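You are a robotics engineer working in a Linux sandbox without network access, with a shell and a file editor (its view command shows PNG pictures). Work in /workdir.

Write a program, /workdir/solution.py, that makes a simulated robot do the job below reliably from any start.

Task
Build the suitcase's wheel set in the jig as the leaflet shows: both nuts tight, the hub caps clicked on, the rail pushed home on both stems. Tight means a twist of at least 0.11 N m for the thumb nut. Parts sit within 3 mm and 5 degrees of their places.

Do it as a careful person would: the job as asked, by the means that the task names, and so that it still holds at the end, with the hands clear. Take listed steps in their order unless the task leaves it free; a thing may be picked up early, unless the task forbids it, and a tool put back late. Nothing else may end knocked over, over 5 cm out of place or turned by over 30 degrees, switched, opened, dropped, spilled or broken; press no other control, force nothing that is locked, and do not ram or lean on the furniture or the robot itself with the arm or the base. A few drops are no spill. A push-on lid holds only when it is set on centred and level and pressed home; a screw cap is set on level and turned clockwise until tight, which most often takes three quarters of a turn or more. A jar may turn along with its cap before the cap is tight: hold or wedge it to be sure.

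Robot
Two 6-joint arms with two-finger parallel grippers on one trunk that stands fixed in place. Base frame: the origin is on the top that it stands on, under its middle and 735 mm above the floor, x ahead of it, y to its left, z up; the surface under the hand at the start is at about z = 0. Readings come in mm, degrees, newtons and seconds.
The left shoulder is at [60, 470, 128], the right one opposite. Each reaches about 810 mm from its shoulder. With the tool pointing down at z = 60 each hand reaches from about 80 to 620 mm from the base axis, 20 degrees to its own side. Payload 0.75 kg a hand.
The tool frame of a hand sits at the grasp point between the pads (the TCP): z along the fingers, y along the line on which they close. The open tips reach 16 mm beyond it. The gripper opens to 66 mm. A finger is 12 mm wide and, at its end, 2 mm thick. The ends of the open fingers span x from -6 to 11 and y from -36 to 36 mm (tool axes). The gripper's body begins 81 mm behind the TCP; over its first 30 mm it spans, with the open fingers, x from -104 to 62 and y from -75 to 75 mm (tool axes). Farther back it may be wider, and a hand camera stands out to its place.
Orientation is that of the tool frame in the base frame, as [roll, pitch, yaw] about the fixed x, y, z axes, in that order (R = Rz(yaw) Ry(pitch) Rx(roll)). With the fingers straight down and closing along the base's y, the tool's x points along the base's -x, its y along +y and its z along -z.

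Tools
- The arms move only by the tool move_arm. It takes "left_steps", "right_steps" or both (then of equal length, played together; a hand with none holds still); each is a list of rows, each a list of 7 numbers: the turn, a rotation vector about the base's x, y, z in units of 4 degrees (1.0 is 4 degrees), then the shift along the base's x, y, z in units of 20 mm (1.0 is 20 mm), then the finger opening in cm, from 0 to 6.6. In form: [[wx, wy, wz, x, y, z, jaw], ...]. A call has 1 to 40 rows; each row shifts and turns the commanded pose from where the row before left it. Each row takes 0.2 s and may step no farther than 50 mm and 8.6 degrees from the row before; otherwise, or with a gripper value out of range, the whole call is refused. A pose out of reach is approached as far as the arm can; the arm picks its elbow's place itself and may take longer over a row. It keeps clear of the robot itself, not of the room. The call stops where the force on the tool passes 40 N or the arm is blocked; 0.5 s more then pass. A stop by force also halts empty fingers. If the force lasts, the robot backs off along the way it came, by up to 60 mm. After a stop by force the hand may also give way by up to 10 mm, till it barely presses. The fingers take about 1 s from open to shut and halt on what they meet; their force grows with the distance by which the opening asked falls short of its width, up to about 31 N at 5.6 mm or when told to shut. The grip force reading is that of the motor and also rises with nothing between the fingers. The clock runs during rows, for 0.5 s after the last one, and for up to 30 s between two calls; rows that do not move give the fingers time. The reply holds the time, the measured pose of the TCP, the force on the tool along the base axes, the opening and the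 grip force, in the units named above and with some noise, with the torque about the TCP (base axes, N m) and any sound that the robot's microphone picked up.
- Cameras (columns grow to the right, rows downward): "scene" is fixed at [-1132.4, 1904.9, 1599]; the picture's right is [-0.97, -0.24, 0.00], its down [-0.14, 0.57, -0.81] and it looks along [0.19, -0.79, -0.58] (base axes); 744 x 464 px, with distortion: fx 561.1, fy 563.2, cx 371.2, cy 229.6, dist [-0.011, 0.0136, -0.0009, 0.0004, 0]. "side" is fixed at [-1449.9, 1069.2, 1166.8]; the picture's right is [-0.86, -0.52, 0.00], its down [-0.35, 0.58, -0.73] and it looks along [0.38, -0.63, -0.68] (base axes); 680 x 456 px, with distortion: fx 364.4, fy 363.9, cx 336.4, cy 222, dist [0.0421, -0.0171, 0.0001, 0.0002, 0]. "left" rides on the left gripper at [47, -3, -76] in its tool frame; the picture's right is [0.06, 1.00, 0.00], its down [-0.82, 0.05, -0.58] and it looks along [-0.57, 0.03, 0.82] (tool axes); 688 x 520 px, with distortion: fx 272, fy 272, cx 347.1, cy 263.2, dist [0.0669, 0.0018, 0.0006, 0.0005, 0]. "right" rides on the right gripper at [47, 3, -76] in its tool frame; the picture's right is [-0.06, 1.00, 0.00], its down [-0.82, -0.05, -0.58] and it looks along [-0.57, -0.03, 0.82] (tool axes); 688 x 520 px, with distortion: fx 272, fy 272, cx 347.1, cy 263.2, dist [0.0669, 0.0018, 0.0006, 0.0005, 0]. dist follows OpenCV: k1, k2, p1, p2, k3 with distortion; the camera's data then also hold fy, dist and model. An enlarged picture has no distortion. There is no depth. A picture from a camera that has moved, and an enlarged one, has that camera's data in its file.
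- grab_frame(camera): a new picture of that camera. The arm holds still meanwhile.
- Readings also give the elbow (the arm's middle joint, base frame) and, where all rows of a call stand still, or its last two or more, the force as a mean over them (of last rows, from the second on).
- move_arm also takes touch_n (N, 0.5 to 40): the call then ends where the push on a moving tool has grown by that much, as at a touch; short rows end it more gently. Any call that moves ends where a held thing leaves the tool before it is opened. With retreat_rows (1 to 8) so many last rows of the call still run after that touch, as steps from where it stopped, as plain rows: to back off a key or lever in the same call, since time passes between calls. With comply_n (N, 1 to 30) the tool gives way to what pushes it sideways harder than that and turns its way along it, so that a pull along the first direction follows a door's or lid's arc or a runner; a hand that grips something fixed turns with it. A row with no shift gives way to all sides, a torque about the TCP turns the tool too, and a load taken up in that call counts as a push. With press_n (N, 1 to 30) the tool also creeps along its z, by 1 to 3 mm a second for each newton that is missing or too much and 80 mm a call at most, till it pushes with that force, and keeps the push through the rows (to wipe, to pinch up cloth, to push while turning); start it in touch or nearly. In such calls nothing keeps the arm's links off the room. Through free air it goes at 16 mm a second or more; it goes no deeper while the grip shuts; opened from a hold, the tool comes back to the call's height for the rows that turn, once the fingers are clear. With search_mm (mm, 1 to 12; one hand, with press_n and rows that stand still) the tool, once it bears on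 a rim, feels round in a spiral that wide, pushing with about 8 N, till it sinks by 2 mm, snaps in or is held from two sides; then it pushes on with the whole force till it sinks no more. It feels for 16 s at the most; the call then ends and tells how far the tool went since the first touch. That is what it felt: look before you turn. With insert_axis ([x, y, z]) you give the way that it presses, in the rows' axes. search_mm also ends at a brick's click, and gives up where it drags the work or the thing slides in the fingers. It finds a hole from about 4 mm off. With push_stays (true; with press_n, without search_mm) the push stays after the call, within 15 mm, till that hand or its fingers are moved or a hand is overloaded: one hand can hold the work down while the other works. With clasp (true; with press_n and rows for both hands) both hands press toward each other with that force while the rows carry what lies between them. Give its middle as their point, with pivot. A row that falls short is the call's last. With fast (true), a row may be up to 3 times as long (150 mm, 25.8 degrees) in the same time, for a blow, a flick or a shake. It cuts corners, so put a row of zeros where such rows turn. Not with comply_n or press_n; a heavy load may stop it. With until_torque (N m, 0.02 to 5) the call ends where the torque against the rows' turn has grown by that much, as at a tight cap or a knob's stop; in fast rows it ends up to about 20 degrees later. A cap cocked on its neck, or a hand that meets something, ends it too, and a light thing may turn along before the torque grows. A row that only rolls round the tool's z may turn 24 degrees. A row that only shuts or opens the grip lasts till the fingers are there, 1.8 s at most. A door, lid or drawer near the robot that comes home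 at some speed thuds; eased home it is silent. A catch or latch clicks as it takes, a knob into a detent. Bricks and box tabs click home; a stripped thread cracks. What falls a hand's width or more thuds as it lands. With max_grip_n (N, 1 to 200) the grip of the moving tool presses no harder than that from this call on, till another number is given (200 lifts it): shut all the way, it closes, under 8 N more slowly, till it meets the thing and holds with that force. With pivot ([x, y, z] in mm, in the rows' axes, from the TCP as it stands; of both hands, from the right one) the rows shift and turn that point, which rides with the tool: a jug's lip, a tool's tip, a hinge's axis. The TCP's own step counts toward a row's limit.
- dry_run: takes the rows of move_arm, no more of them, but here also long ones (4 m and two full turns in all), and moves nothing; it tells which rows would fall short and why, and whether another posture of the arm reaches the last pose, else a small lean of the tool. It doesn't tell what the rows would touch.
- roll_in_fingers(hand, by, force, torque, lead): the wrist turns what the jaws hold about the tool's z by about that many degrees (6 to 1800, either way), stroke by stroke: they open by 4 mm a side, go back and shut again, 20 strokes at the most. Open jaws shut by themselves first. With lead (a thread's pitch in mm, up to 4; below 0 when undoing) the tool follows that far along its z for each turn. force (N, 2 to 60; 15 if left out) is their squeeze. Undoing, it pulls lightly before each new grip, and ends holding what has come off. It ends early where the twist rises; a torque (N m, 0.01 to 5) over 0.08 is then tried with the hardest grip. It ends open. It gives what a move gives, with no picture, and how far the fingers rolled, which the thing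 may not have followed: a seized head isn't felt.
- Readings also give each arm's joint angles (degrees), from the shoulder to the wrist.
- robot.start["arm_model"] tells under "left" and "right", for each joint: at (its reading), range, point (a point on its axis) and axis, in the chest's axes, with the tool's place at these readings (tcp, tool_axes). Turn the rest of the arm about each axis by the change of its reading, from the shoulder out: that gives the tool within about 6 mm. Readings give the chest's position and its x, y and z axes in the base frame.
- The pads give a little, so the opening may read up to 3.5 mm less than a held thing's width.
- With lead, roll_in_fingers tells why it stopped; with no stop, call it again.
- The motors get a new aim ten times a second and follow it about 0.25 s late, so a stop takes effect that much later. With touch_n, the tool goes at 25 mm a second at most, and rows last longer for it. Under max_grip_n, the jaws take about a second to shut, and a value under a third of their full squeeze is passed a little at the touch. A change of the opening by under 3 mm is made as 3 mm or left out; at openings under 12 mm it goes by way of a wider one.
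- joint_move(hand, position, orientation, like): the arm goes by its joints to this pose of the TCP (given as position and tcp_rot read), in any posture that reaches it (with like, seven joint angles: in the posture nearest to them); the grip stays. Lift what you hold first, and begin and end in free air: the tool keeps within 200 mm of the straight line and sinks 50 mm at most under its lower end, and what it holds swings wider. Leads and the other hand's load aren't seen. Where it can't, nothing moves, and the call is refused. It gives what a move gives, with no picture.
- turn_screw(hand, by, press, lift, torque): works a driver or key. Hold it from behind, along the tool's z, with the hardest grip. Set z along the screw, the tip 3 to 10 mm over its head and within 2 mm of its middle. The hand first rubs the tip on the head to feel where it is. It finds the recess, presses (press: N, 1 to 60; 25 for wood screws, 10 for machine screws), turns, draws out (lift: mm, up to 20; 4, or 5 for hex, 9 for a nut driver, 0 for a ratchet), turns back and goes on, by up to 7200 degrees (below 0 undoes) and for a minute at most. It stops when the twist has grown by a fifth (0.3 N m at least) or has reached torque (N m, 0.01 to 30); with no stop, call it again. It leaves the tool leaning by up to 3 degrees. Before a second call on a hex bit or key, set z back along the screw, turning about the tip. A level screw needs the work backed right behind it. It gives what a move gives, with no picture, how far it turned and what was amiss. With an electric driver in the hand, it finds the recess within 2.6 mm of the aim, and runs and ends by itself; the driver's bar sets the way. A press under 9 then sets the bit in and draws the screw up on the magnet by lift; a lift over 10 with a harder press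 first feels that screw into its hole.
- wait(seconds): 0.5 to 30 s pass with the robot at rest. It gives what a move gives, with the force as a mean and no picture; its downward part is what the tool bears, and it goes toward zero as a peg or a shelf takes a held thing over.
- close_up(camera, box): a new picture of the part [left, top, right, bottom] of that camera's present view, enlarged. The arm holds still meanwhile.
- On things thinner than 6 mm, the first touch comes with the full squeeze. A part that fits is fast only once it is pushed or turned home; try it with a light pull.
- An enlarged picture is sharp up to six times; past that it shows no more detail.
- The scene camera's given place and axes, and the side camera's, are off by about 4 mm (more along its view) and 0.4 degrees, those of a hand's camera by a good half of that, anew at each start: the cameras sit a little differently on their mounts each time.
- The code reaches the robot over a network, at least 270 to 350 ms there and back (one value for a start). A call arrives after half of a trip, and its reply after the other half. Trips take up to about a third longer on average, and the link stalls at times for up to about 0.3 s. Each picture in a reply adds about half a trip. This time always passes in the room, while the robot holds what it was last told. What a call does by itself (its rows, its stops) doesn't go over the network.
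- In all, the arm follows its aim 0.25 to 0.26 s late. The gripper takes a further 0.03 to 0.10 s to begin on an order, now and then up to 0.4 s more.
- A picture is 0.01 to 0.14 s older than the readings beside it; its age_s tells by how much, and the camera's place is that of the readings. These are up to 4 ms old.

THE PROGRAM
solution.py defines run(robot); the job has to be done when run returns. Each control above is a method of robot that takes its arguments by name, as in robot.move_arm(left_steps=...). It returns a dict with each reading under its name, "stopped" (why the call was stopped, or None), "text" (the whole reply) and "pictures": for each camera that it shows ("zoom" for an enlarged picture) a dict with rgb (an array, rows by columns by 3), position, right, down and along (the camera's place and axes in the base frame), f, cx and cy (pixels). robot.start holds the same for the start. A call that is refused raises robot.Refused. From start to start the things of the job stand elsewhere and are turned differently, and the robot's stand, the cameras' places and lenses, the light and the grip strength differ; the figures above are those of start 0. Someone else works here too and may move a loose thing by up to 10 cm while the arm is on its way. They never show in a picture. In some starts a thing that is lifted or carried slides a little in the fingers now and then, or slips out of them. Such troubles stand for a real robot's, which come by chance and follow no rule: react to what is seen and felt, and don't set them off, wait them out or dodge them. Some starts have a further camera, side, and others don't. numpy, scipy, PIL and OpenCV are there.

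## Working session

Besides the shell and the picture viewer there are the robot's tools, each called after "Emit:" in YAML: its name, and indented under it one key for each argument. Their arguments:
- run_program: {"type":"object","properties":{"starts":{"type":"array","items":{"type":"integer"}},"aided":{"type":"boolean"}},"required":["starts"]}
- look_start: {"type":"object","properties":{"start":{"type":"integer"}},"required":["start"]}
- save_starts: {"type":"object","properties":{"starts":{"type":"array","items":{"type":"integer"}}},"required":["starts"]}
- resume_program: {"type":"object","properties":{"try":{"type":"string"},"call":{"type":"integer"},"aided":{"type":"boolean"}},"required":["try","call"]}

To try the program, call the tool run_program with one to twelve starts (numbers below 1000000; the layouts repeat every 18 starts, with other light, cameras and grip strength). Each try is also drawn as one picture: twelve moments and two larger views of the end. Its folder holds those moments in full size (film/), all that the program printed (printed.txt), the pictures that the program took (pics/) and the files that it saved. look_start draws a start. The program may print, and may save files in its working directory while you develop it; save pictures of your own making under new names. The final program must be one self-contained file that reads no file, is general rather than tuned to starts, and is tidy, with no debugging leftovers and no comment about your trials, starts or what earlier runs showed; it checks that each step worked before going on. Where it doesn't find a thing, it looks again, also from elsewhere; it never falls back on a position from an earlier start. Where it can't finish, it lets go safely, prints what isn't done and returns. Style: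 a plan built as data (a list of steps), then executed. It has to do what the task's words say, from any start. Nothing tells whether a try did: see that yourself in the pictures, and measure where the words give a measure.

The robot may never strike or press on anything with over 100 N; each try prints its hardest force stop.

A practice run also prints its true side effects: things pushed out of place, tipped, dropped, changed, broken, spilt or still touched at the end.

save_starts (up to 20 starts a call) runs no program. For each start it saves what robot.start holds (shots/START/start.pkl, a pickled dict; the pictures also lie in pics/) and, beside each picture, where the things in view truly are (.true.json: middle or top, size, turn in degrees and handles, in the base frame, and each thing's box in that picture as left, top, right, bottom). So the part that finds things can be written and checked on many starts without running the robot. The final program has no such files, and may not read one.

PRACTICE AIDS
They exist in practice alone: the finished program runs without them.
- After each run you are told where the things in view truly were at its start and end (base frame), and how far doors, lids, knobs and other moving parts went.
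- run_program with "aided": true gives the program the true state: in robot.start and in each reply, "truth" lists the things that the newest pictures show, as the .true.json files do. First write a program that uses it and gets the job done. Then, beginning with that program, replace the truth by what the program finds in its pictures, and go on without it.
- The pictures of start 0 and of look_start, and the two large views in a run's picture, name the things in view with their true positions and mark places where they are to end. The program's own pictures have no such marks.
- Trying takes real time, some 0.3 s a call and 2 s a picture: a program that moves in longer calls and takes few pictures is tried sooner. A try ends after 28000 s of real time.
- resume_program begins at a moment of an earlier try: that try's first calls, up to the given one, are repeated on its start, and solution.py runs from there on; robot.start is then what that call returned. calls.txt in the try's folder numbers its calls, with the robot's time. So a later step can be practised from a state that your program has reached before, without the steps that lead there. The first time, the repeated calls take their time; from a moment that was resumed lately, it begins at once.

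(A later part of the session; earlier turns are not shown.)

Emit:
run_program:
  starts: [0]
  aided: true

```text
start 0: the program ran to its end; ended at 8 s after 8 calls; force stops 0; side effects: none; picture: runs/003_start0/film.png
truly, at the start (base frame, mm): wheel axle middle [218.0, -242.0, 31.0], turned -92.0 degrees; wheel bearing middle [515.0, 189.0, 7.0], turned -99.0 degrees; suitcase wheel middle [609.0, 58.0, 6.0], turned 13.0 degrees; wheel bearing middle [273.0, 148.0, 7.0], turned -6.0 degrees; suitcase wheel middle [147.0, -38.0, 6.0], turned -86.0 degrees; castor leg middle [363.0, 32.0, 7.0], turned -95.0 degrees; wheel washer middle [428.0, -366.0, 20.0], turned -103.0 degrees; wheel axle middle [541.0, -476.0, 31.0], turned 143.0 degrees; wheel bearing middle [455.0, -194.0, 7.0], turned 115.0 degrees; suitcase wheel middle [227.0, 38.0, 6.0], turned 140.0 degrees; suitcase wheel middle [467.0, -89.0, 6.0], turned -60.0 degrees; castor leg middle [127.0, 65.0, 7.0], turned 6.0 degrees; wheel washer middle [414.0, -426.0, 20.0], turned -103.0 degrees; castor rail middle [110.0, -256.0, 22.0], turned 77.0 degrees; thumb nut middle [302.0, -342.0, 5.0], turned 116.0 degrees; hub cap middle [467.0, -493.0, 6.0], turned 48.0 degrees
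truly, at the end (base frame, mm): wheel axle middle [218.0, -242.0, 31.0], turned -92.0 degrees; wheel bearing middle [515.0, 189.0, 7.0], turned -99.0 degrees; suitcase wheel middle [609.0, 58.0, 6.0], turned 13.0 degrees; wheel bearing middle [273.0, 148.0, 7.0], turned -6.0 degrees; suitcase wheel middle [147.0, -38.0, 6.0], turned -86.0 degrees; castor leg middle [363.0, 32.0, 7.0], turned -95.0 degrees; wheel axle middle [541.0, -476.0, 31.0], turned 143.0 degrees; suitcase wheel middle [227.0, 38.0, 6.0], turned 140.0 degrees; suitcase wheel middle [467.0, -89.0, 6.0], turned -60.0 degrees; castor leg middle [127.0, 65.0, 7.0], turned 6.0 degrees; castor rail middle [110.0, -256.0, 22.0], turned 77.0 degrees; hub cap middle [467.0, -493.0, 6.0], turned 48.0 degrees; hub cap middle [279.0, -466.0, 6.0], turned -3.0 degrees; fan stand middle [330.0, 495.0, 91.0], turned -90.0 degrees; wheel set leaflet middle [619.0, -203.0, 133.0], turned -90.0 degrees; rotor nut middle [417.0, 380.0, 9.0], turned -90.0 degrees
er_gap: 66.1
left_finger_force: 0.0
left_joint angles: [0.1, -3.9, 0.0, 99.1, -0.2, 85.3, 0.1]
left_elbow: [98.9, 470.2, 430.9]
right_position: [450.4, -229.4, 225.5]
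right_tcp_rot: [-178.8, 49.5, -179.3]
right_contact_force: [2.2, 2.9, 3.4]
right_mean force: [3.3, 3.14, 2.59]
right_wrist_torque: [-0.13, 0.08, -0.18]
right_finger_gap: 66.1
right_finger_force: 0.0
right_joint angles: [45.5, -1.8, 0.0, 106.2, -47.8, 48.0, 69.7]
right_elbow: [95.0, -434.1, 430.2]
right joints allow a turn about the tool's z of: [100.0, -240.0]
chest position: [0.1, 0.0, 127.9]
chest axes: [[1.0, 0.0, 0.0], [0.0, 1.0, 0.0], [0.0, 0.0, 1.0]]
dict_keys(['stopped', 'text', 't', 'left_position', 'left_tcp_rot', 'left_contact_force', 'left_mean force', 'left_wrist_torque', 'left_finger_gap', 'left_finger_force', 'left_joint angles', 'left_elbow', 'right_position', 'right_tcp_rot', 'right_contact_force', 'right_mean force', 'right_wrist_torque', 'right_finger_gap', 'right_finger_force', 'right_joint angles', 'right_elbow', "right joints allow a turn about the tool's z of", 'chest position', 'chest axes', 'truth', 'pictures']) dict_keys([])
goal [480, -230, 220] [180.  65. 180.]
t: 7.8
left_position: [396.0, 469.8, 204.1]
left_tcp_rot: [179.8, -0.5, -180.0]
left_contact_force: [0.3, 0.1, 0.5]
left_mean force: [-0.18, 0.37, 0.65]
left_wrist_torque: [-0.03, 0.05, 0.02]
left_finger_gap: 66.1
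left_finger_force: 0.0
left_joint angles: [0.2, -3.9, 0.0, 99.1, -0.2, 85.3, 0.1]
left_elbow: [98.9, 470.2, 430.9]
right_position: [478.6, -229.3, 225.1]
right_tcp_rot: [178.7, 65.8, 179.3]
right_contact_force: [-0.1, 1.5, 3.7]
right_mean force: [0.4, 1.47, 3.74]
right_wrist_torque: [-0.07, 0.01, -0.22]
right_finger_gap: 66.1
right_finger_force: 0.1
right_joint angles: [45.2, 0.3, 0.0, 113.4, -79.9, 40.5, 99.3]
right_elbow: [102.9, -427.1, 428.1]
right joints allow a turn about the tool's z of: [70.0, -270.0]
chest position: [0.1, 0.0, 127.9]
chest axes: [[1.0, 0.0, 0.0], [0.0, 1.0, 0.0], [0.0, 0.0, 1.0]]
dict_keys(['stopped', 'text', 't', 'left_position', 'left_tcp_rot', 'left_contact_force', 'left_mean force', 'left_wrist_torque', 'left_finger_gap', 'left_finger_force', 'left_joint angles', 'left_elbow', 'right_position', 'right_tcp_rot', 'right_contact_force', 'right_mean force', 'right_wrist_torque', 'right_finger_gap', 'right_finger_force', 'right_joint angles', 'right_elbow', "right joints allow a turn about the tool's z of", 'chest position', 'chest axes', 'truth', 'pictures']) dict_keys([])
```

```bash
cd /workdir; ls -R runs/003_start0; cat runs/003_start0/calls.txt; head -c 5000 runs/003_start0/printed.txt; cat runs/003_start0/pics/*zoom*.json
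```

```text
runs/003_start0:
calls.txt
film
film.png
pics
printed.txt
solution.py

runs/003_start0/film:
00_0s.png
01_0s.png
02_0s.png
03_5s.png
04_5s.png
05_5s.png
06_5s.png
07_5s.png
08_5s.png
09_8s.png
10_8s.png
11_8s.png

runs/003_start0/pics:
000_left.json
000_left.png
000_right.json
000_right.png
000_scene.json
000_scene.png
000_side.json
000_side.png
002_right.json
002_right.png
003_zoom.json
003_zoom.png
004_zoom.json
004_zoom.png
007_right.json
007_right.png
009_right.json
009_right.png
1 2.3 s move_arm
2 2.6 s grab_frame
3 3.1 s close_up
4 3.5 s close_up
5 5.5 s move_arm
6 5.8 s grab_frame
7 7.8 s move_arm
8 8.2 s grab_frame
['Refused', 'start']
goal [430, -230, 300] [180.  35. 180.]
t: 2.3
left_position: [395.9, 469.9, 204.2]
left_tcp_rot: [179.8, -0.5, -180.0]
left_contact_force: [0.0, 0.9, 1.3]
left_mean force: [-0.06, 0.29, 0.66]
left_wrist_torque: [-0.09, 0.04, -0.03]
left_finger_gap: 66.1
left_finger_force: 0.1
left_joint angles: [0.1, -3.9, 0.0, 99.1, -0.2, 85.4, 0.1]
left_elbow: [98.9, 470.2, 430.9]
right_position: [428.4, -231.6, 302.5]
right_tcp_rot: [179.4, 35.1, 179.7]
right_contact_force: [2.0, 0.2, 3.6]
right_mean force: [1.38, 0.57, 3.82]
right_wrist_torque: [-0.06, 0.22, -0.06]
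right_finger_gap: 66.1
right_finger_force: 0.1
right_joint angles: [43.1, -2.0, 0.0, 85.1, -24.1, 71.1, 45.7]
right_elbow: [96.1, -435.9, 430.0]
right joints allow a turn about the tool's z of: [130.0, -220.0]
chest position: [0.1, 0.0, 127.9]
chest axes: [[1.0, 0.0, 0.0], [0.0, 1.0, 0.0], [0.0, 0.0, 1.0]]
dict_keys(['stopped', 'text', 't', 'left_position', 'left_tcp_rot', 'left_contact_force', 'left_mean force', 'left_wrist_torque', 'left_finger_gap', 'left_finger_force', 'left_joint angles', 'left_elbow', 'right_position', 'right_tcp_rot', 'right_contact_force', 'right_mean force', 'right_wrist_torque', 'right_finger_gap', 'right_finger_force', 'right_joint angles', 'right_elbow', "right joints allow a turn about the tool's z of", 'chest position', 'chest axes', 'truth', 'pictures']) dict_keys([])
taken dict_keys(['stopped', 'text', 'taken', 'truth', 'pictures'])
3.03 times; it has an f, cx and cy of its own {'position': array([ 345.4, -229.3,  336.2]), 'right': array([0.0462, 0.9981, 0.0405]), 'down': array([ 0.3374, -0.0538,  0.9398]), 'along': array([ 0.9403, -0.0298, -0.3392]), 'f': 823.7, 'cx': 350.3, 'cy': 600.7, 'age_s': 0.079, 'rgb': (516, 688, 3)}
3.01 times; it has an f, cx and cy of its own {'position': array([ 345.4, -229.3,  336.1]), 'right': array([0.0461, 0.9981, 0.0402]), 'down': array([ 0.3376, -0.0535,  0.9397]), 'along': array([ 0.9402, -0.0298, -0.3394]), 'f': 817.9, 'cx': 350.2, 'cy': 189.3, 'age_s': 0.087, 'rgb': (516, 688, 3)}
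goal [450, -230, 230] [180.  50. 180.]
t: 5.5
left_position: [396.0, 469.8, 204.1]
left_tcp_rot: [179.8, -0.5, -180.0]
left_contact_force: [0.3, 0.6, 0.0]
left_mean force: [-0.14, 0.3, 0.33]
left_wrist_torque: [-0.03, 0.06, 0.0]
left_finger_gap: 66.1
left_finger_force: 0.0
left_joint angles: [0.1, -3.9, 0.0, 99.1, -0.2, 85.3, 0.1]
left_elbow: [98.9, 470.2, 430.9]
right_position: [450.4, -229.4, 225.5]
right_tcp_rot: [-178.8, 49.5, -179.3]
right_contact_force: [2.2, 2.9, 3.4]
right_mean force: [3.3, 3.14, 2.59]
right_wrist_torque: [-0.13, 0.08, -0.18]
right_finger_gap: 66.1
right_finger_force: 0.0
right_joint angles: [45.5, -1.8, 0.0, 106.2, -47.8, 48.0, 69.7]
right_elbow: [95.0, -434.1, 430.2]
right joints allow a turn about the tool's z of: [100.0, -240.0]
chest position: [0.1, 0.0, 127.9]
chest axes: [[1.0, 0.0, 0.0], [0.0, 1.0, 0.0], [0.0, 0.0, 1.0]]
dict_keys(['stopped', 'text', 't', 'left_position', 'left_tcp_rot', 'left_contact_force', 'left_mean force', 'left_wrist_torque', 'left_finger_gap', 'left_finger_force', 'left_joint angles', 'left_elbow', 'right_position', 'right_tcp_rot', 'right_contact_force', 'right_mean force', 'right_wrist_torque', 'right_finger_gap', 'right_finger_force', 'right_joint angles', 'right_elbow', "right joints allow a turn about the tool's z of", 'chest position', 'chest axes', 'truth', 'pictures']) dict_keys([])
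goal [480, -230, 220] [180.  65. 180.]
t: 7.8
left_position: [396.0, 469.8, 204.1]
left_tcp_rot: [179.8, -0.5, -180.0]
left_contact_force: [0.3, 0.1, 0.5]
left_mean force: [-0.18, 0.37, 0.65]
left_wrist_torque: [-0.03, 0.05, 0.02]
left_finger_gap: 66.1
left_finger_force: 0.0
left_joint angles: [0.2, -3.9, 0.0, 99.1, -0.2, 85.3, 0.1]
left_elbow: [98.9, 470.2, 430.9]
right_position: [478.6, -229.3, 225.1]
right_tcp_rot: [178.7, 65.8, 179.3]
right_contact_force: [-0.1, 1.5, 3.7]
right_mean force: [0.4, 1.47, 3.74]
right_wrist_torque: [-0.07, 0.01, -0.22]
right_finger_gap: 66.1
right_finger_force: 0.1
right_joint angles: [45.2, 0.3, 0.0, 113.4, -79.9, 40.5, 99.3]
right_elbow: [102.9, -427.1, 428.1]
right joints allow a turn about the tool's z of: [70.0, -270.0]
chest position: [0.1, 0.0, 127.9]
chest axes: [[1.0, 0.0, 0.0], [0.0, 1.0, 0.0], [0.0, 0.0, 1.0]]
dict_keys(['stopped', 'text', 't', 'left_position', 'left_tcp_rot', 'left_contact_force', 'left_mean force', 'left_wrist_torque', 'left_finger_gap', 'left_finger_force', 'left_joint angles', 'left_elbow', 'right_position', 'right_tcp_rot', 'right_contact_force', 'right_mean force', 'right_wrist_torque', 'right_finger_gap', 'right_finger_force', 'right_joint angles', 'right_elbow', "right joints allow a turn about the tool's z of", 'chest position', 'chest axes', 'truth', 'pictures']) dict_keys([])
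{"position": [345.4, -229.3, 336.2], "right": [0.0462, 0.9981, 0.0405], "down": [0.3374, -0.0538, 0.9398], "along": [0.9403, -0.0298, -0.3392], "f": 823.7, "cx": 350.3, "cy": 600.7, "age_s": 0.079}{"position": [345.4, -229.3, 336.1], "right": [0.0461, 0.9981, 0.0402], "down": [0.3376, -0.0535, 0.9397], "along": [0.9402, -0.0298, -0.3394], "f": 817.9, "cx": 350.2, "cy": 189.3, "age_s": 0.087}
```

View /workdir/runs/003_start0/film.png

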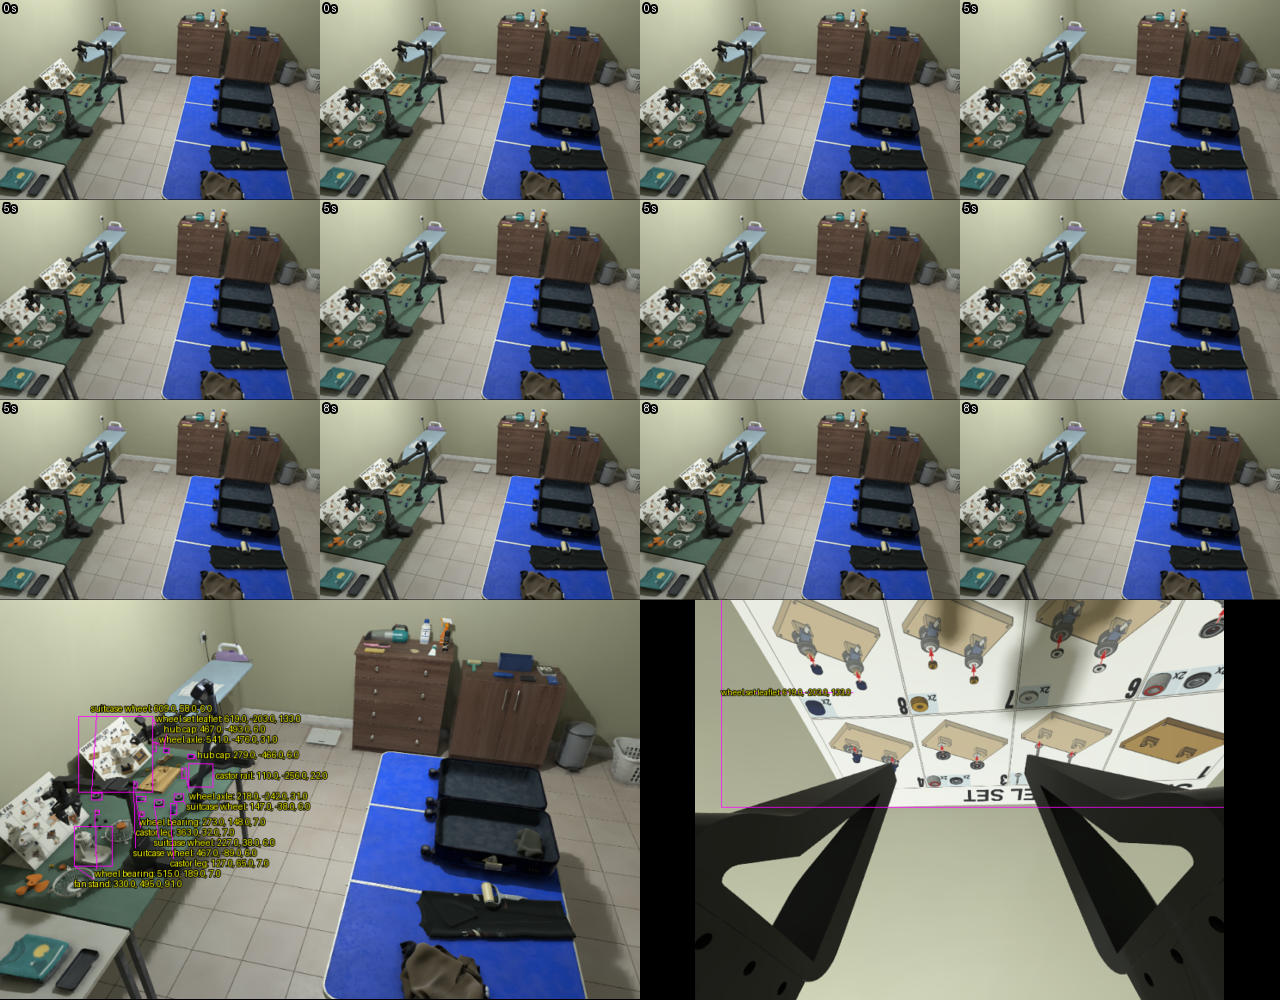

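```bash
cd /workdir; mkdir -p v; python3 -c "
import cv2,numpy as np
a=[cv2.imread(f'runs/003_start0/pics/{n}.png')[::-1,::-1] for n in ('002_right','007_right','003_zoom','004_zoom')]
a=[x[:516] for x in a]
cv2.imwrite('v/a.png',np.vstack([np.hstack(a[:2]),np.hstack(a[2:])]))"
```

```text
(no output)
```

View /workdir/v/a.png

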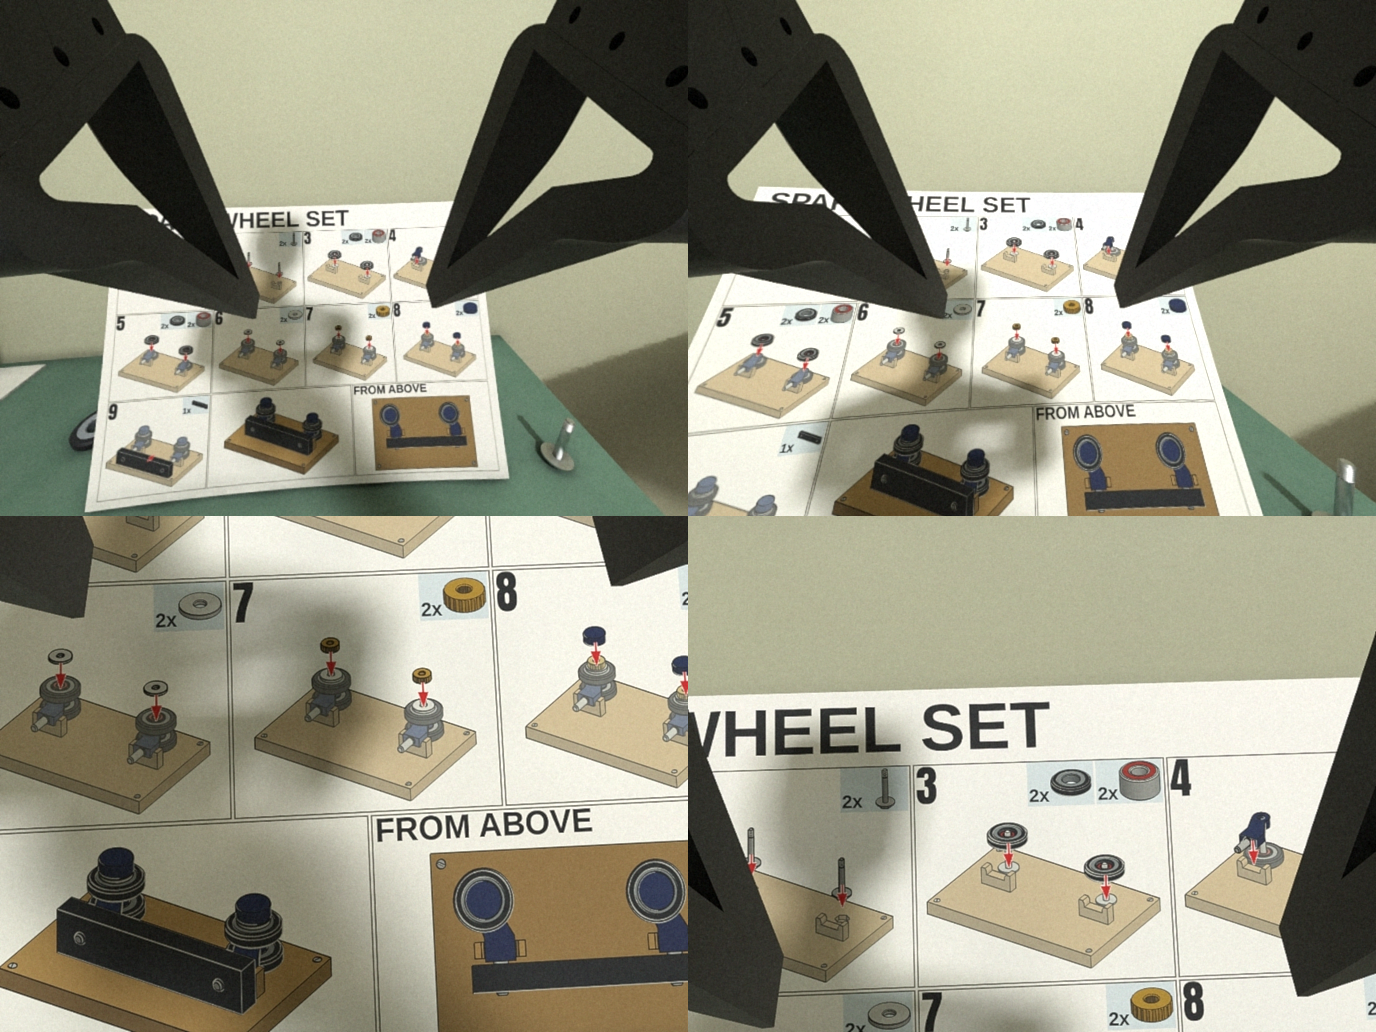

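```bash
cd /workdir; cat > solution.py <<'EOF'
import numpy as np, cv2, pickle
from scipy.spatial.transform import Rotation as Rot

def pose(r,h):
    return np.array(r[h+'_position']), Rot.from_euler('xyz', r[h+'_tcp_rot'], degrees=True)

def go(robot,r,h,p,R,jaw=6.6):
    p0,R0=pose(r,h)
    d=np.array(p)-p0; w=(R*R0.inv()).as_rotvec(degrees=True)
    n=int(max(np.ceil(np.linalg.norm(d)/30),np.ceil(np.linalg.norm(w)/7),1))
    rows=[[*(w/n/4),*(d/n/20),jaw]]*n+[[0]*6+[jaw]]*2
    r=robot.move_arm(**{h+'_steps':rows})
    print('goal',p,R.as_euler('xyz',degrees=True).round(1),r[h+'_position'],r[h+'_tcp_rot'],r['stopped'])
    return r

def proj(pic,P):
    d=np.array(P)-pic['position']; z=d@pic['along']
    x=d@pic['right']/z;y=d@pic['down']/z; r2=x*x+y*y; k=1+.0669*r2
    return pic['cx']+pic['f']*x*k, pic['cy']+pic['f']*y*k

def run(robot):
    r=robot.start
    down=Rot.from_euler('xyz',[180,0,180],degrees=True)
    R=Rot.from_euler('y',-42,degrees=True)*down
    r=go(robot,r,'right',[470,-205,300],R)
    f=robot.grab_frame(camera='right')['pictures']['right']
    for (x,z) in ((665,185),(620,125),(575,55)):
        for y in (-60,-155,-250,-345):
            u,v=proj(f,[x,y,z])
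            robot.close_up(camera='right',box=[int(u-65),int(v-49),int(u+65),int(v+49)])
EOF
```

```text
(no output)
```

Emit:
run_program:
  starts: [0]
  aided: true

```text
start 0: the program crashed; ended at 7 s after 11 calls; force stops 0; side effects: none; picture: runs/004_start0/film.png
truly, at the start (base frame, mm): wheel axle middle [218.0, -242.0, 31.0], turned -92.0 degrees; wheel bearing middle [515.0, 189.0, 7.0], turned -99.0 degrees; suitcase wheel middle [609.0, 58.0, 6.0], turned 13.0 degrees; wheel bearing middle [273.0, 148.0, 7.0], turned -6.0 degrees; suitcase wheel middle [147.0, -38.0, 6.0], turned -86.0 degrees; castor leg middle [363.0, 32.0, 7.0], turned -95.0 degrees; wheel washer middle [428.0, -366.0, 20.0], turned -103.0 degrees; wheel axle middle [541.0, -476.0, 31.0], turned 143.0 degrees; wheel bearing middle [455.0, -194.0, 7.0], turned 115.0 degrees; suitcase wheel middle [227.0, 38.0, 6.0], turned 140.0 degrees; suitcase wheel middle [467.0, -89.0, 6.0], turned -60.0 degrees; castor leg middle [127.0, 65.0, 7.0], turned 6.0 degrees; wheel washer middle [414.0, -426.0, 20.0], turned -103.0 degrees; castor rail middle [110.0, -256.0, 22.0], turned 77.0 degrees; thumb nut middle [302.0, -342.0, 5.0], turned 116.0 degrees; hub cap middle [467.0, -493.0, 6.0], turned 48.0 degrees
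truly, at the end (base frame, mm): wheel axle middle [218.0, -242.0, 31.0], turned -92.0 degrees; wheel bearing middle [515.0, 189.0, 7.0], turned -99.0 degrees; suitcase wheel middle [609.0, 58.0, 6.0], turned 13.0 degrees; wheel bearing middle [273.0, 148.0, 7.0], turned -6.0 degrees; suitcase wheel middle [147.0, -38.0, 6.0], turned -86.0 degrees; castor leg middle [363.0, 32.0, 7.0], turned -95.0 degrees; wheel axle middle [541.0, -476.0, 31.0], turned 143.0 degrees; suitcase wheel middle [227.0, 38.0, 6.0], turned 140.0 degrees; suitcase wheel middle [467.0, -89.0, 6.0], turned -60.0 degrees; castor leg middle [127.0, 65.0, 7.0], turned 6.0 degrees; castor rail middle [110.0, -256.0, 22.0], turned 77.0 degrees; hub cap middle [467.0, -493.0, 6.0], turned 48.0 degrees; hub cap middle [279.0, -466.0, 6.0], turned -3.0 degrees; fan stand middle [330.0, 495.0, 91.0], turned -90.0 degrees; rotor nut middle [417.0, 380.0, 9.0], turned -90.0 degrees; guard nut middle [487.0, 370.0, 6.0], turned -90.0 degrees
goal [470, -205, 300] [180.  42. 180.] [469.2, -206.3, 301.9] [179.5, 41.9, -180.0] None
Traceback (most recent call last):
  File "solution.py", line 30, in run
    robot.close_up(camera='right',box=[int(u-65),int(v-49),int(u+65),int(v+49)])
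    ~~~~~~~~~~~~~~^^^^^^^^^^^^^^^^^^^^^^^^^^^^^^^^^^^^^^^^^^^^^^^^^^^^^^^^^^^^^^
Refused: -58 is not a number from 0 to 520
```

```bash
cd /workdir; ls runs/004_start0/pics; python3 -c "
import cv2,numpy as np,glob
fs=sorted(glob.glob('runs/004_start0/pics/*zoom.png'))
a=[cv2.imread(f)[::-1,::-1][:512] for f in fs]
print([x.shape for x in a])
cv2.imwrite('v/a.png',np.vstack([np.hstack(a[:2]),np.hstack(a[2:4])]))
cv2.imwrite('v/b.png',np.vstack([np.hstack(a[4:6]),np.hstack(a[6:8])]))
cv2.imwrite('v/c.png',np.hstack([a[8],cv2.imread('runs/004_start0/pics/002_right.png')[::-1,::-1][:512]]))
"
```

```text
000_left.json
000_left.png
000_right.json
000_right.png
000_scene.json
000_scene.png
000_side.json
000_side.png
002_right.json
002_right.png
003_zoom.json
003_zoom.png
004_zoom.json
004_zoom.png
005_zoom.json
005_zoom.png
006_zoom.json
006_zoom.png
007_zoom.json
007_zoom.png
009_zoom.json
009_zoom.png
010_zoom.json
010_zoom.png
011_zoom.json
011_zoom.png
[(512, 688, 3), (512, 688, 3), (512, 688, 3), (512, 688, 3), (512, 688, 3), (512, 688, 3), (512, 688, 3), (512, 688, 3)]Traceback (most recent call last):
  File "<string>", line 8, in <module>
    cv2.imwrite('v/c.png',np.hstack([a[8],cv2.imread('runs/004_start0/pics/002_right.png')[::-1,::-1][:512]]))
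                                     ~^^^
IndexError: list index out of range
```

View /workdir/v/a.png

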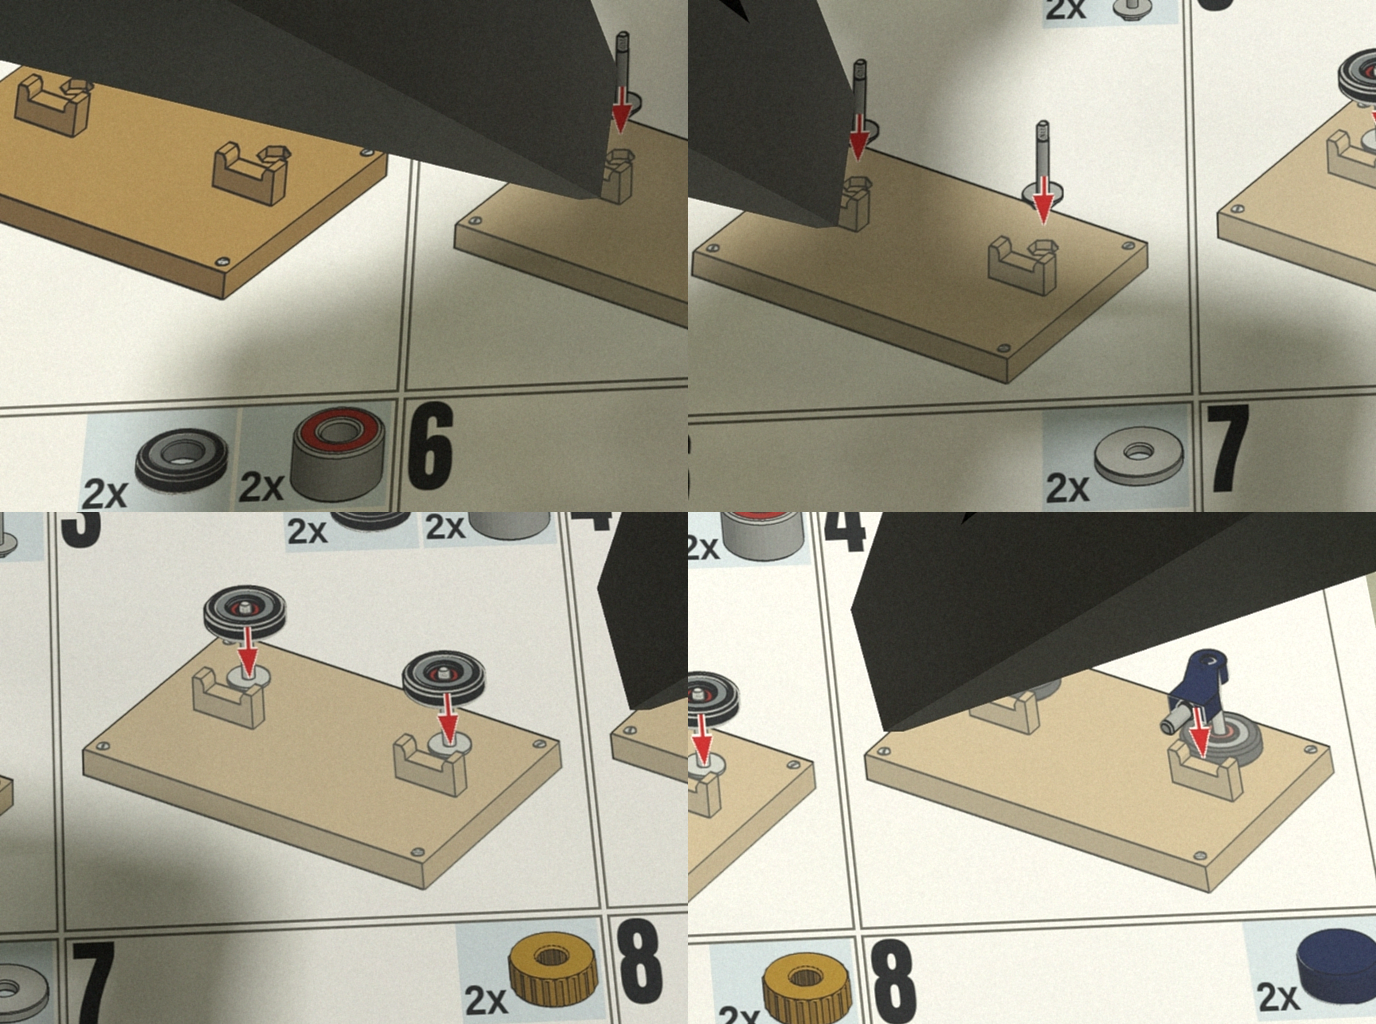

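View /workdir/v/b.png

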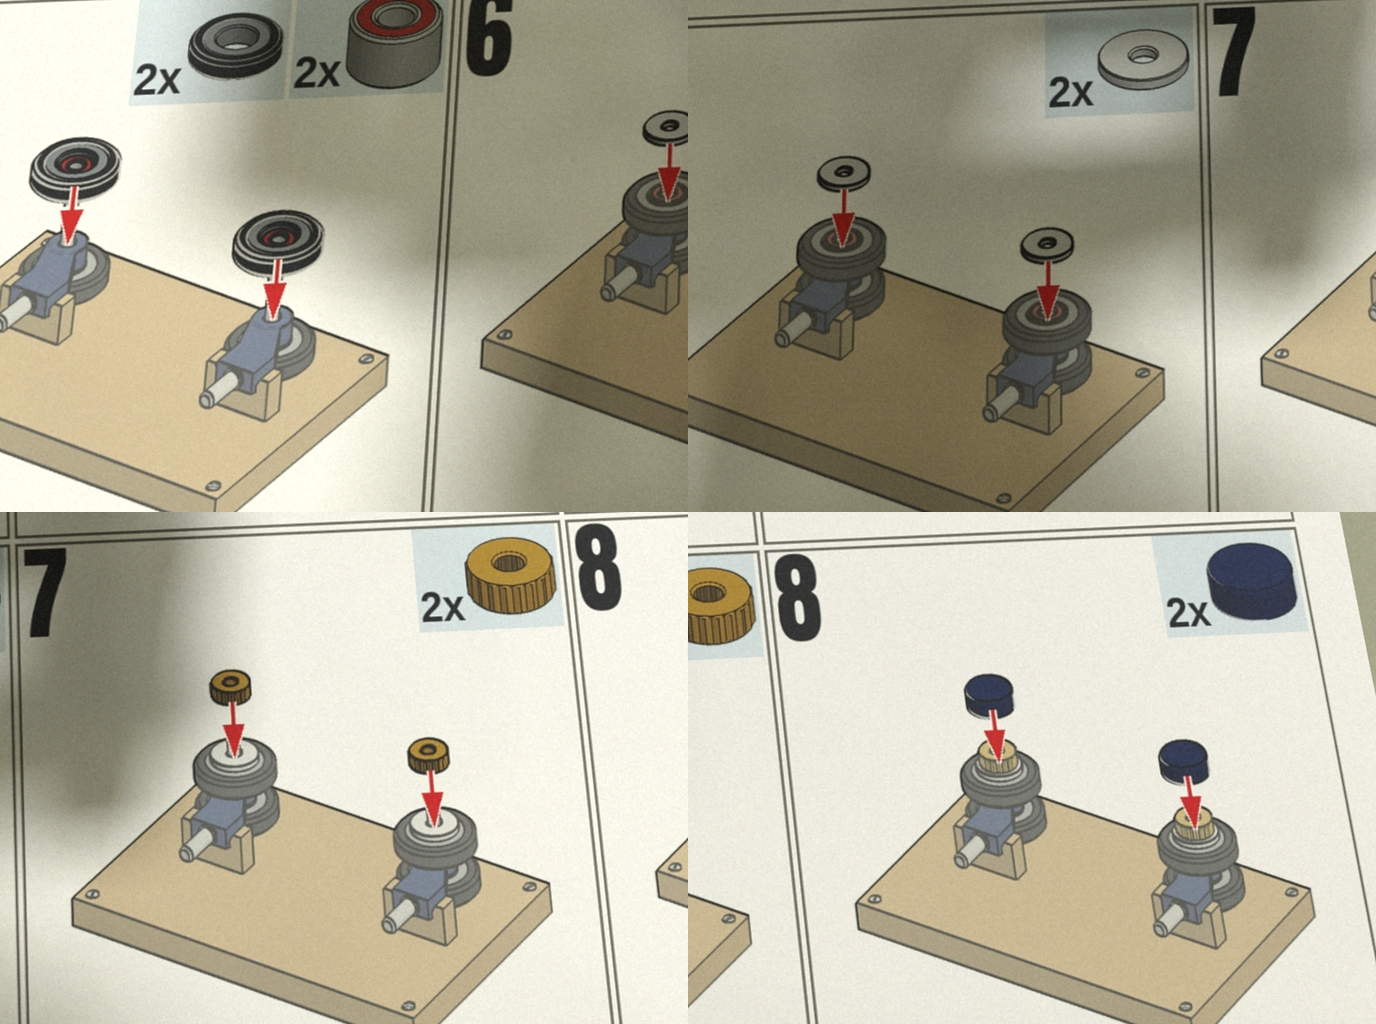

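View /workdir/v/c.png

```text
The path /workdir/v/c.png does not exist. Please provide a valid path.
```

```bash
cd /workdir; cat > solution.py <<'EOF'
import numpy as np, cv2, pickle
from scipy.spatial.transform import Rotation as Rot

def pose(r,h):
    return np.array(r[h+'_position']), Rot.from_euler('xyz', r[h+'_tcp_rot'], degrees=True)

def go(robot,r,h,p,R,jaw=6.6):
    p0,R0=pose(r,h)
    d=np.array(p)-p0; w=(R*R0.inv()).as_rotvec(degrees=True)
    n=int(max(np.ceil(np.linalg.norm(d)/30),np.ceil(np.linalg.norm(w)/7),1))
    rows=[[*(w/n/4),*(d/n/20),jaw]]*n+[[0]*6+[jaw]]*2
    r=robot.move_arm(**{h+'_steps':rows})
    print('goal',p,R.as_euler('xyz',degrees=True).round(1),r[h+'_position'],r[h+'_tcp_rot'],r['stopped'])
    return r

def proj(pic,P):
    d=np.array(P)-pic['position']; z=d@pic['along']
    x=d@pic['right']/z;y=d@pic['down']/z; r2=x*x+y*y; k=1+.0669*r2
    return pic['cx']+pic['f']*x*k, pic['cy']+pic['f']*y*k

def zoom(robot,h,f,P,w=65):
    u,v=proj(f,P); hh=w*.755
    u=np.clip(u,w,688-w); v=np.clip(v,hh+1,519-hh)
    robot.close_up(camera=h,box=[int(u-w),int(v-hh),int(u+w),int(v+hh)])

def run(robot):
    r=robot.start
    down=Rot.from_euler('xyz',[180,0,180],degrees=True)
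    R=Rot.from_euler('y',-20,degrees=True)*down
    r=go(robot,r,'right',[470,-205,240],R)
    f=robot.grab_frame(camera='right')['pictures']['right']
    for y in (-60,-180,-310): zoom(robot,'right',f,[572,y,55],75)
    for P,pit,w in (([218,-242,31],-30,70),([302,-342,5],0,57),([279,-466,6],0,57),([421,-396,20],-10,100),([455,-194,7],0,57),([467,-89,6],0,80),([363,32,7],0,110),([365,-260,20],0,100),([365,-260,20],-30,100)):
        R=Rot.from_euler('y',pit,degrees=True)*down
        p=np.array(P)-R.apply([0,0,70])
        if p[2]<100: p=np.array(P)-R.apply([0,0,85])
        r=go(robot,r,'right',[*p[:2],150],R)
        r=go(robot,r,'right',p,R)
        f=robot.grab_frame(camera='right')['pictures']['right']
        zoom(robot,'right',f,P,w)
        r=go(robot,r,'right',[*p[:2],150],R)
EOF
```

```text
(no output)
```

Emit:
run_program:
  starts: [0]
  aided: true

```text
start 0: the program ran to its end; ended at 66 s after 50 calls; force stops 0; side effects: none; picture: runs/005_start0/film.png
truly, at the start (base frame, mm): wheel axle middle [218.0, -242.0, 31.0], turned -92.0 degrees; wheel bearing middle [515.0, 189.0, 7.0], turned -99.0 degrees; suitcase wheel middle [609.0, 58.0, 6.0], turned 13.0 degrees; wheel bearing middle [273.0, 148.0, 7.0], turned -6.0 degrees; suitcase wheel middle [147.0, -38.0, 6.0], turned -86.0 degrees; castor leg middle [363.0, 32.0, 7.0], turned -95.0 degrees; wheel washer middle [428.0, -366.0, 20.0], turned -103.0 degrees; wheel axle middle [541.0, -476.0, 31.0], turned 143.0 degrees; wheel bearing middle [455.0, -194.0, 7.0], turned 115.0 degrees; suitcase wheel middle [227.0, 38.0, 6.0], turned 140.0 degrees; suitcase wheel middle [467.0, -89.0, 6.0], turned -60.0 degrees; castor leg middle [127.0, 65.0, 7.0], turned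 6.0 degrees; wheel washer middle [414.0, -426.0, 20.0], turned -103.0 degrees; castor rail middle [110.0, -256.0, 22.0], turned 77.0 degrees; thumb nut middle [302.0, -342.0, 5.0], turned 116.0 degrees; hub cap middle [467.0, -493.0, 6.0], turned 48.0 degrees
truly, at the end (base frame, mm): wheel axle middle [218.0, -242.0, 31.0], turned -92.0 degrees; wheel bearing middle [515.0, 189.0, 7.0], turned -99.0 degrees; suitcase wheel middle [609.0, 58.0, 6.0], turned 13.0 degrees; suitcase wheel middle [147.0, -38.0, 6.0], turned -86.0 degrees; castor leg middle [363.0, 32.0, 7.0], turned -95.0 degrees; wheel washer middle [428.0, -366.0, 20.0], turned -103.0 degrees; wheel axle middle [541.0, -476.0, 31.0], turned 143.0 degrees; wheel bearing middle [455.0, -194.0, 7.0], turned 115.0 degrees; suitcase wheel middle [227.0, 38.0, 6.0], turned 140.0 degrees; wheel bearing middle [459.0, 11.0, 7.0], turned -26.0 degrees; suitcase wheel middle [467.0, -89.0, 6.0], turned -60.0 degrees; castor leg middle [127.0, 65.0, 7.0], turned 6.0 degrees; wheel washer middle [414.0, -426.0, 20.0], turned -103.0 degrees; castor rail middle [110.0, -256.0, 22.0], turned 77.0 degrees; thumb nut middle [302.0, -342.0, 5.0], turned 116.0 degrees; hub cap middle [467.0, -493.0, 6.0], turned 48.0 degrees
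179.7] None
goal [np.float64(302.0), np.float64(-342.0), 150] [180.   0. 180.] [299.5, -343.5, 136.6] [-179.1, -1.8, -179.8] None
goal [np.float64(279.0), np.float64(-466.0), 150] [180.   0. 180.] [283.2, -464.5, 158.3] [179.3, 1.0, -179.8] None
goal [ 279. -466.   91.] [180.   0. 180.] [277.2, -468.1, 96.9] [179.9, 1.1, -180.0] None
goal [np.float64(279.0), np.float64(-466.0), 150] [180.   0. 180.] [275.7, -465.3, 139.9] [-179.9, -1.9, 179.9] None
goal [np.float64(406.2399048983109), np.float64(-396.0), 150] [180.  10. 180.] [405.5, -396.9, 154.7] [-179.9, 10.8, 179.8] None
goal [ 406.2399049  -396.          103.70865901] [180.  10. 180.] [410.5, -395.6, 107.1] [180.0, 11.0, 179.9] None
goal [np.float64(406.2399048983109), np.float64(-396.0), 150] [180.  10. 180.] [403.6, -396.0, 135.5] [-179.4, 7.5, -179.8] None
goal [np.float64(455.0), np.float64(-194.0), 150] [180.   0. 180.] [457.9, -194.9, 159.2] [179.7, 1.9, -179.8] None
goal [ 455. -194.   92.] [180.   0. 180.] [455.6, -191.1, 96.6] [179.8, 0.4, 179.6] None
goal [np.float64(455.0), np.float64(-194.0), 150] [180.   0. 180.] [452.5, -193.0, 132.0] [-178.7, -1.8, -179.8] None
goal [np.float64(467.0), np.float64(-89.00000000000001), 150] [180.   0. 180.] [469.4, -90.9, 160.5] [179.3, 1.2, 179.6] None
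goal [467. -89.  91.] [180.   0. 180.] [466.2, -92.1, 70.7] [-178.9, -1.1, 179.9] None
goal [np.float64(467.0), np.float64(-89.00000000000001), 150] [180.   0. 180.] [467.3, -87.6, 166.5] [179.1, 0.8, -179.9] None
goal [np.float64(363.0), np.float64(31.99999999999999), 150] [180.   0. 180.] [432.2, -46.5, 155.3] [179.4, 0.7, -179.7] None
goal [363.  32.  92.] [180.   0. 180.] [361.6, 28.1, 99.6] [179.7, 0.6, -180.0] None
goal [np.float64(363.0), np.float64(31.99999999999999), 150] [180.   0. 180.] [361.5, 28.4, 99.7] [179.6, 0.7, -180.0] None
goal [np.float64(365.0), np.float64(-260.0), 150] [180.   0. 180.] [364.9, -252.9, 146.1] [-179.8, -1.0, 180.0] None
goal [ 365. -260.  105.] [180.   0. 180.] [362.1, -262.7, 108.8] [179.7, 0.3, -179.9] None
goal [np.float64(365.0), np.float64(-260.0), 150] [180.   0. 180.] [364.6, -261.8, 141.6] [-179.5, -1.0, -179.8] None
goal [np.float64(322.5), np.float64(-260.0), 150] [180.  30. 180.] [326.1, -259.9, 158.8] [179.8, 31.0, -179.9] None
goal [ 322.5        -260.           93.61215932] [180.  30. 180.] [322.0, -260.6, 102.5] [178.6, 30.9, 179.4] None
goal [np.float64(322.5), np.float64(-260.0), 150] [180.  30. 180.] [320.2, -261.7, 135.8] [-178.1, 28.9, -179.2] None
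```

```bash
cd /workdir; cat runs/005_start0/printed.txt | head -8; cat > tile.py <<'EOF'
import cv2,numpy as np,sys,glob
def tile(fs,out,cols=2,flip=True,scale=1.0):
    a=[]
    for f in fs:
        im=cv2.imread(f) if isinstance(f,str) else f
        if flip: im=im[::-1,::-1]
        c=np.zeros((520,688,3),np.uint8); h,w=min(520,im.shape[0]),min(688,im.shape[1]); c[:h,:w]=im[:h,:w]
        if isinstance(f,str): cv2.putText(c,f.split('/')[-1],(4,16),0,0.55,(0,255,255),1)
        a.append(c)
    while len(a)%cols: a.append(np.zeros_like(a[0]))
    im=np.vstack([np.hstack(a[i:i+cols]) for i in range(0,len(a),cols)])
    if scale!=1: im=cv2.resize(im,None,fx=scale,fy=scale,interpolation=cv2.INTER_AREA)
    cv2.imwrite(out,im)
EOF
python3 -c "
from tile import *
fs=sorted(glob.glob('runs/005_start0/pics/*zoom.png'))
tile(fs[:4],'v/a.png');tile(fs[4:8],'v/b.png');tile(fs[8:],'v/c.png')"
```

```text
goal [470, -205, 240] [180.  20. 180.] [466.9, -207.8, 236.3] [-179.6, 19.2, -179.8] None
goal [np.float64(175.5), np.float64(-242.0), 150] [180.  30. 180.] [175.7, -238.7, 153.4] [-179.7, 31.2, -179.6] None
goal [ 175.5        -242.          104.61215932] [180.  30. 180.] [174.5, -243.6, 109.4] [178.7, 30.1, 179.4] None
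goal [np.float64(175.5), np.float64(-242.0), 150] [180.  30. 180.] [177.9, -246.4, 140.3] [-177.8, 29.9, -179.1] None
goal [np.float64(302.0), np.float64(-342.0), 150] [180.   0. 180.] [298.5, -338.8, 155.3] [178.6, -0.5, 179.4] None
goal [ 302. -342.   90.] [180.   0. 180.] [305.3, -340.2, 95.7] [179.6, 0.5, 179.7] None
goal [np.float64(302.0), np.float64(-342.0), 150] [180.   0. 180.] [299.5, -343.5, 136.6] [-179.1, -1.8, -179.8] None
goal [np.float64(279.0), np.float64(-466.0), 150] [180.   0. 180.] [283.2, -464.5, 158.3] [179.3, 1.0, -179.8] None
```

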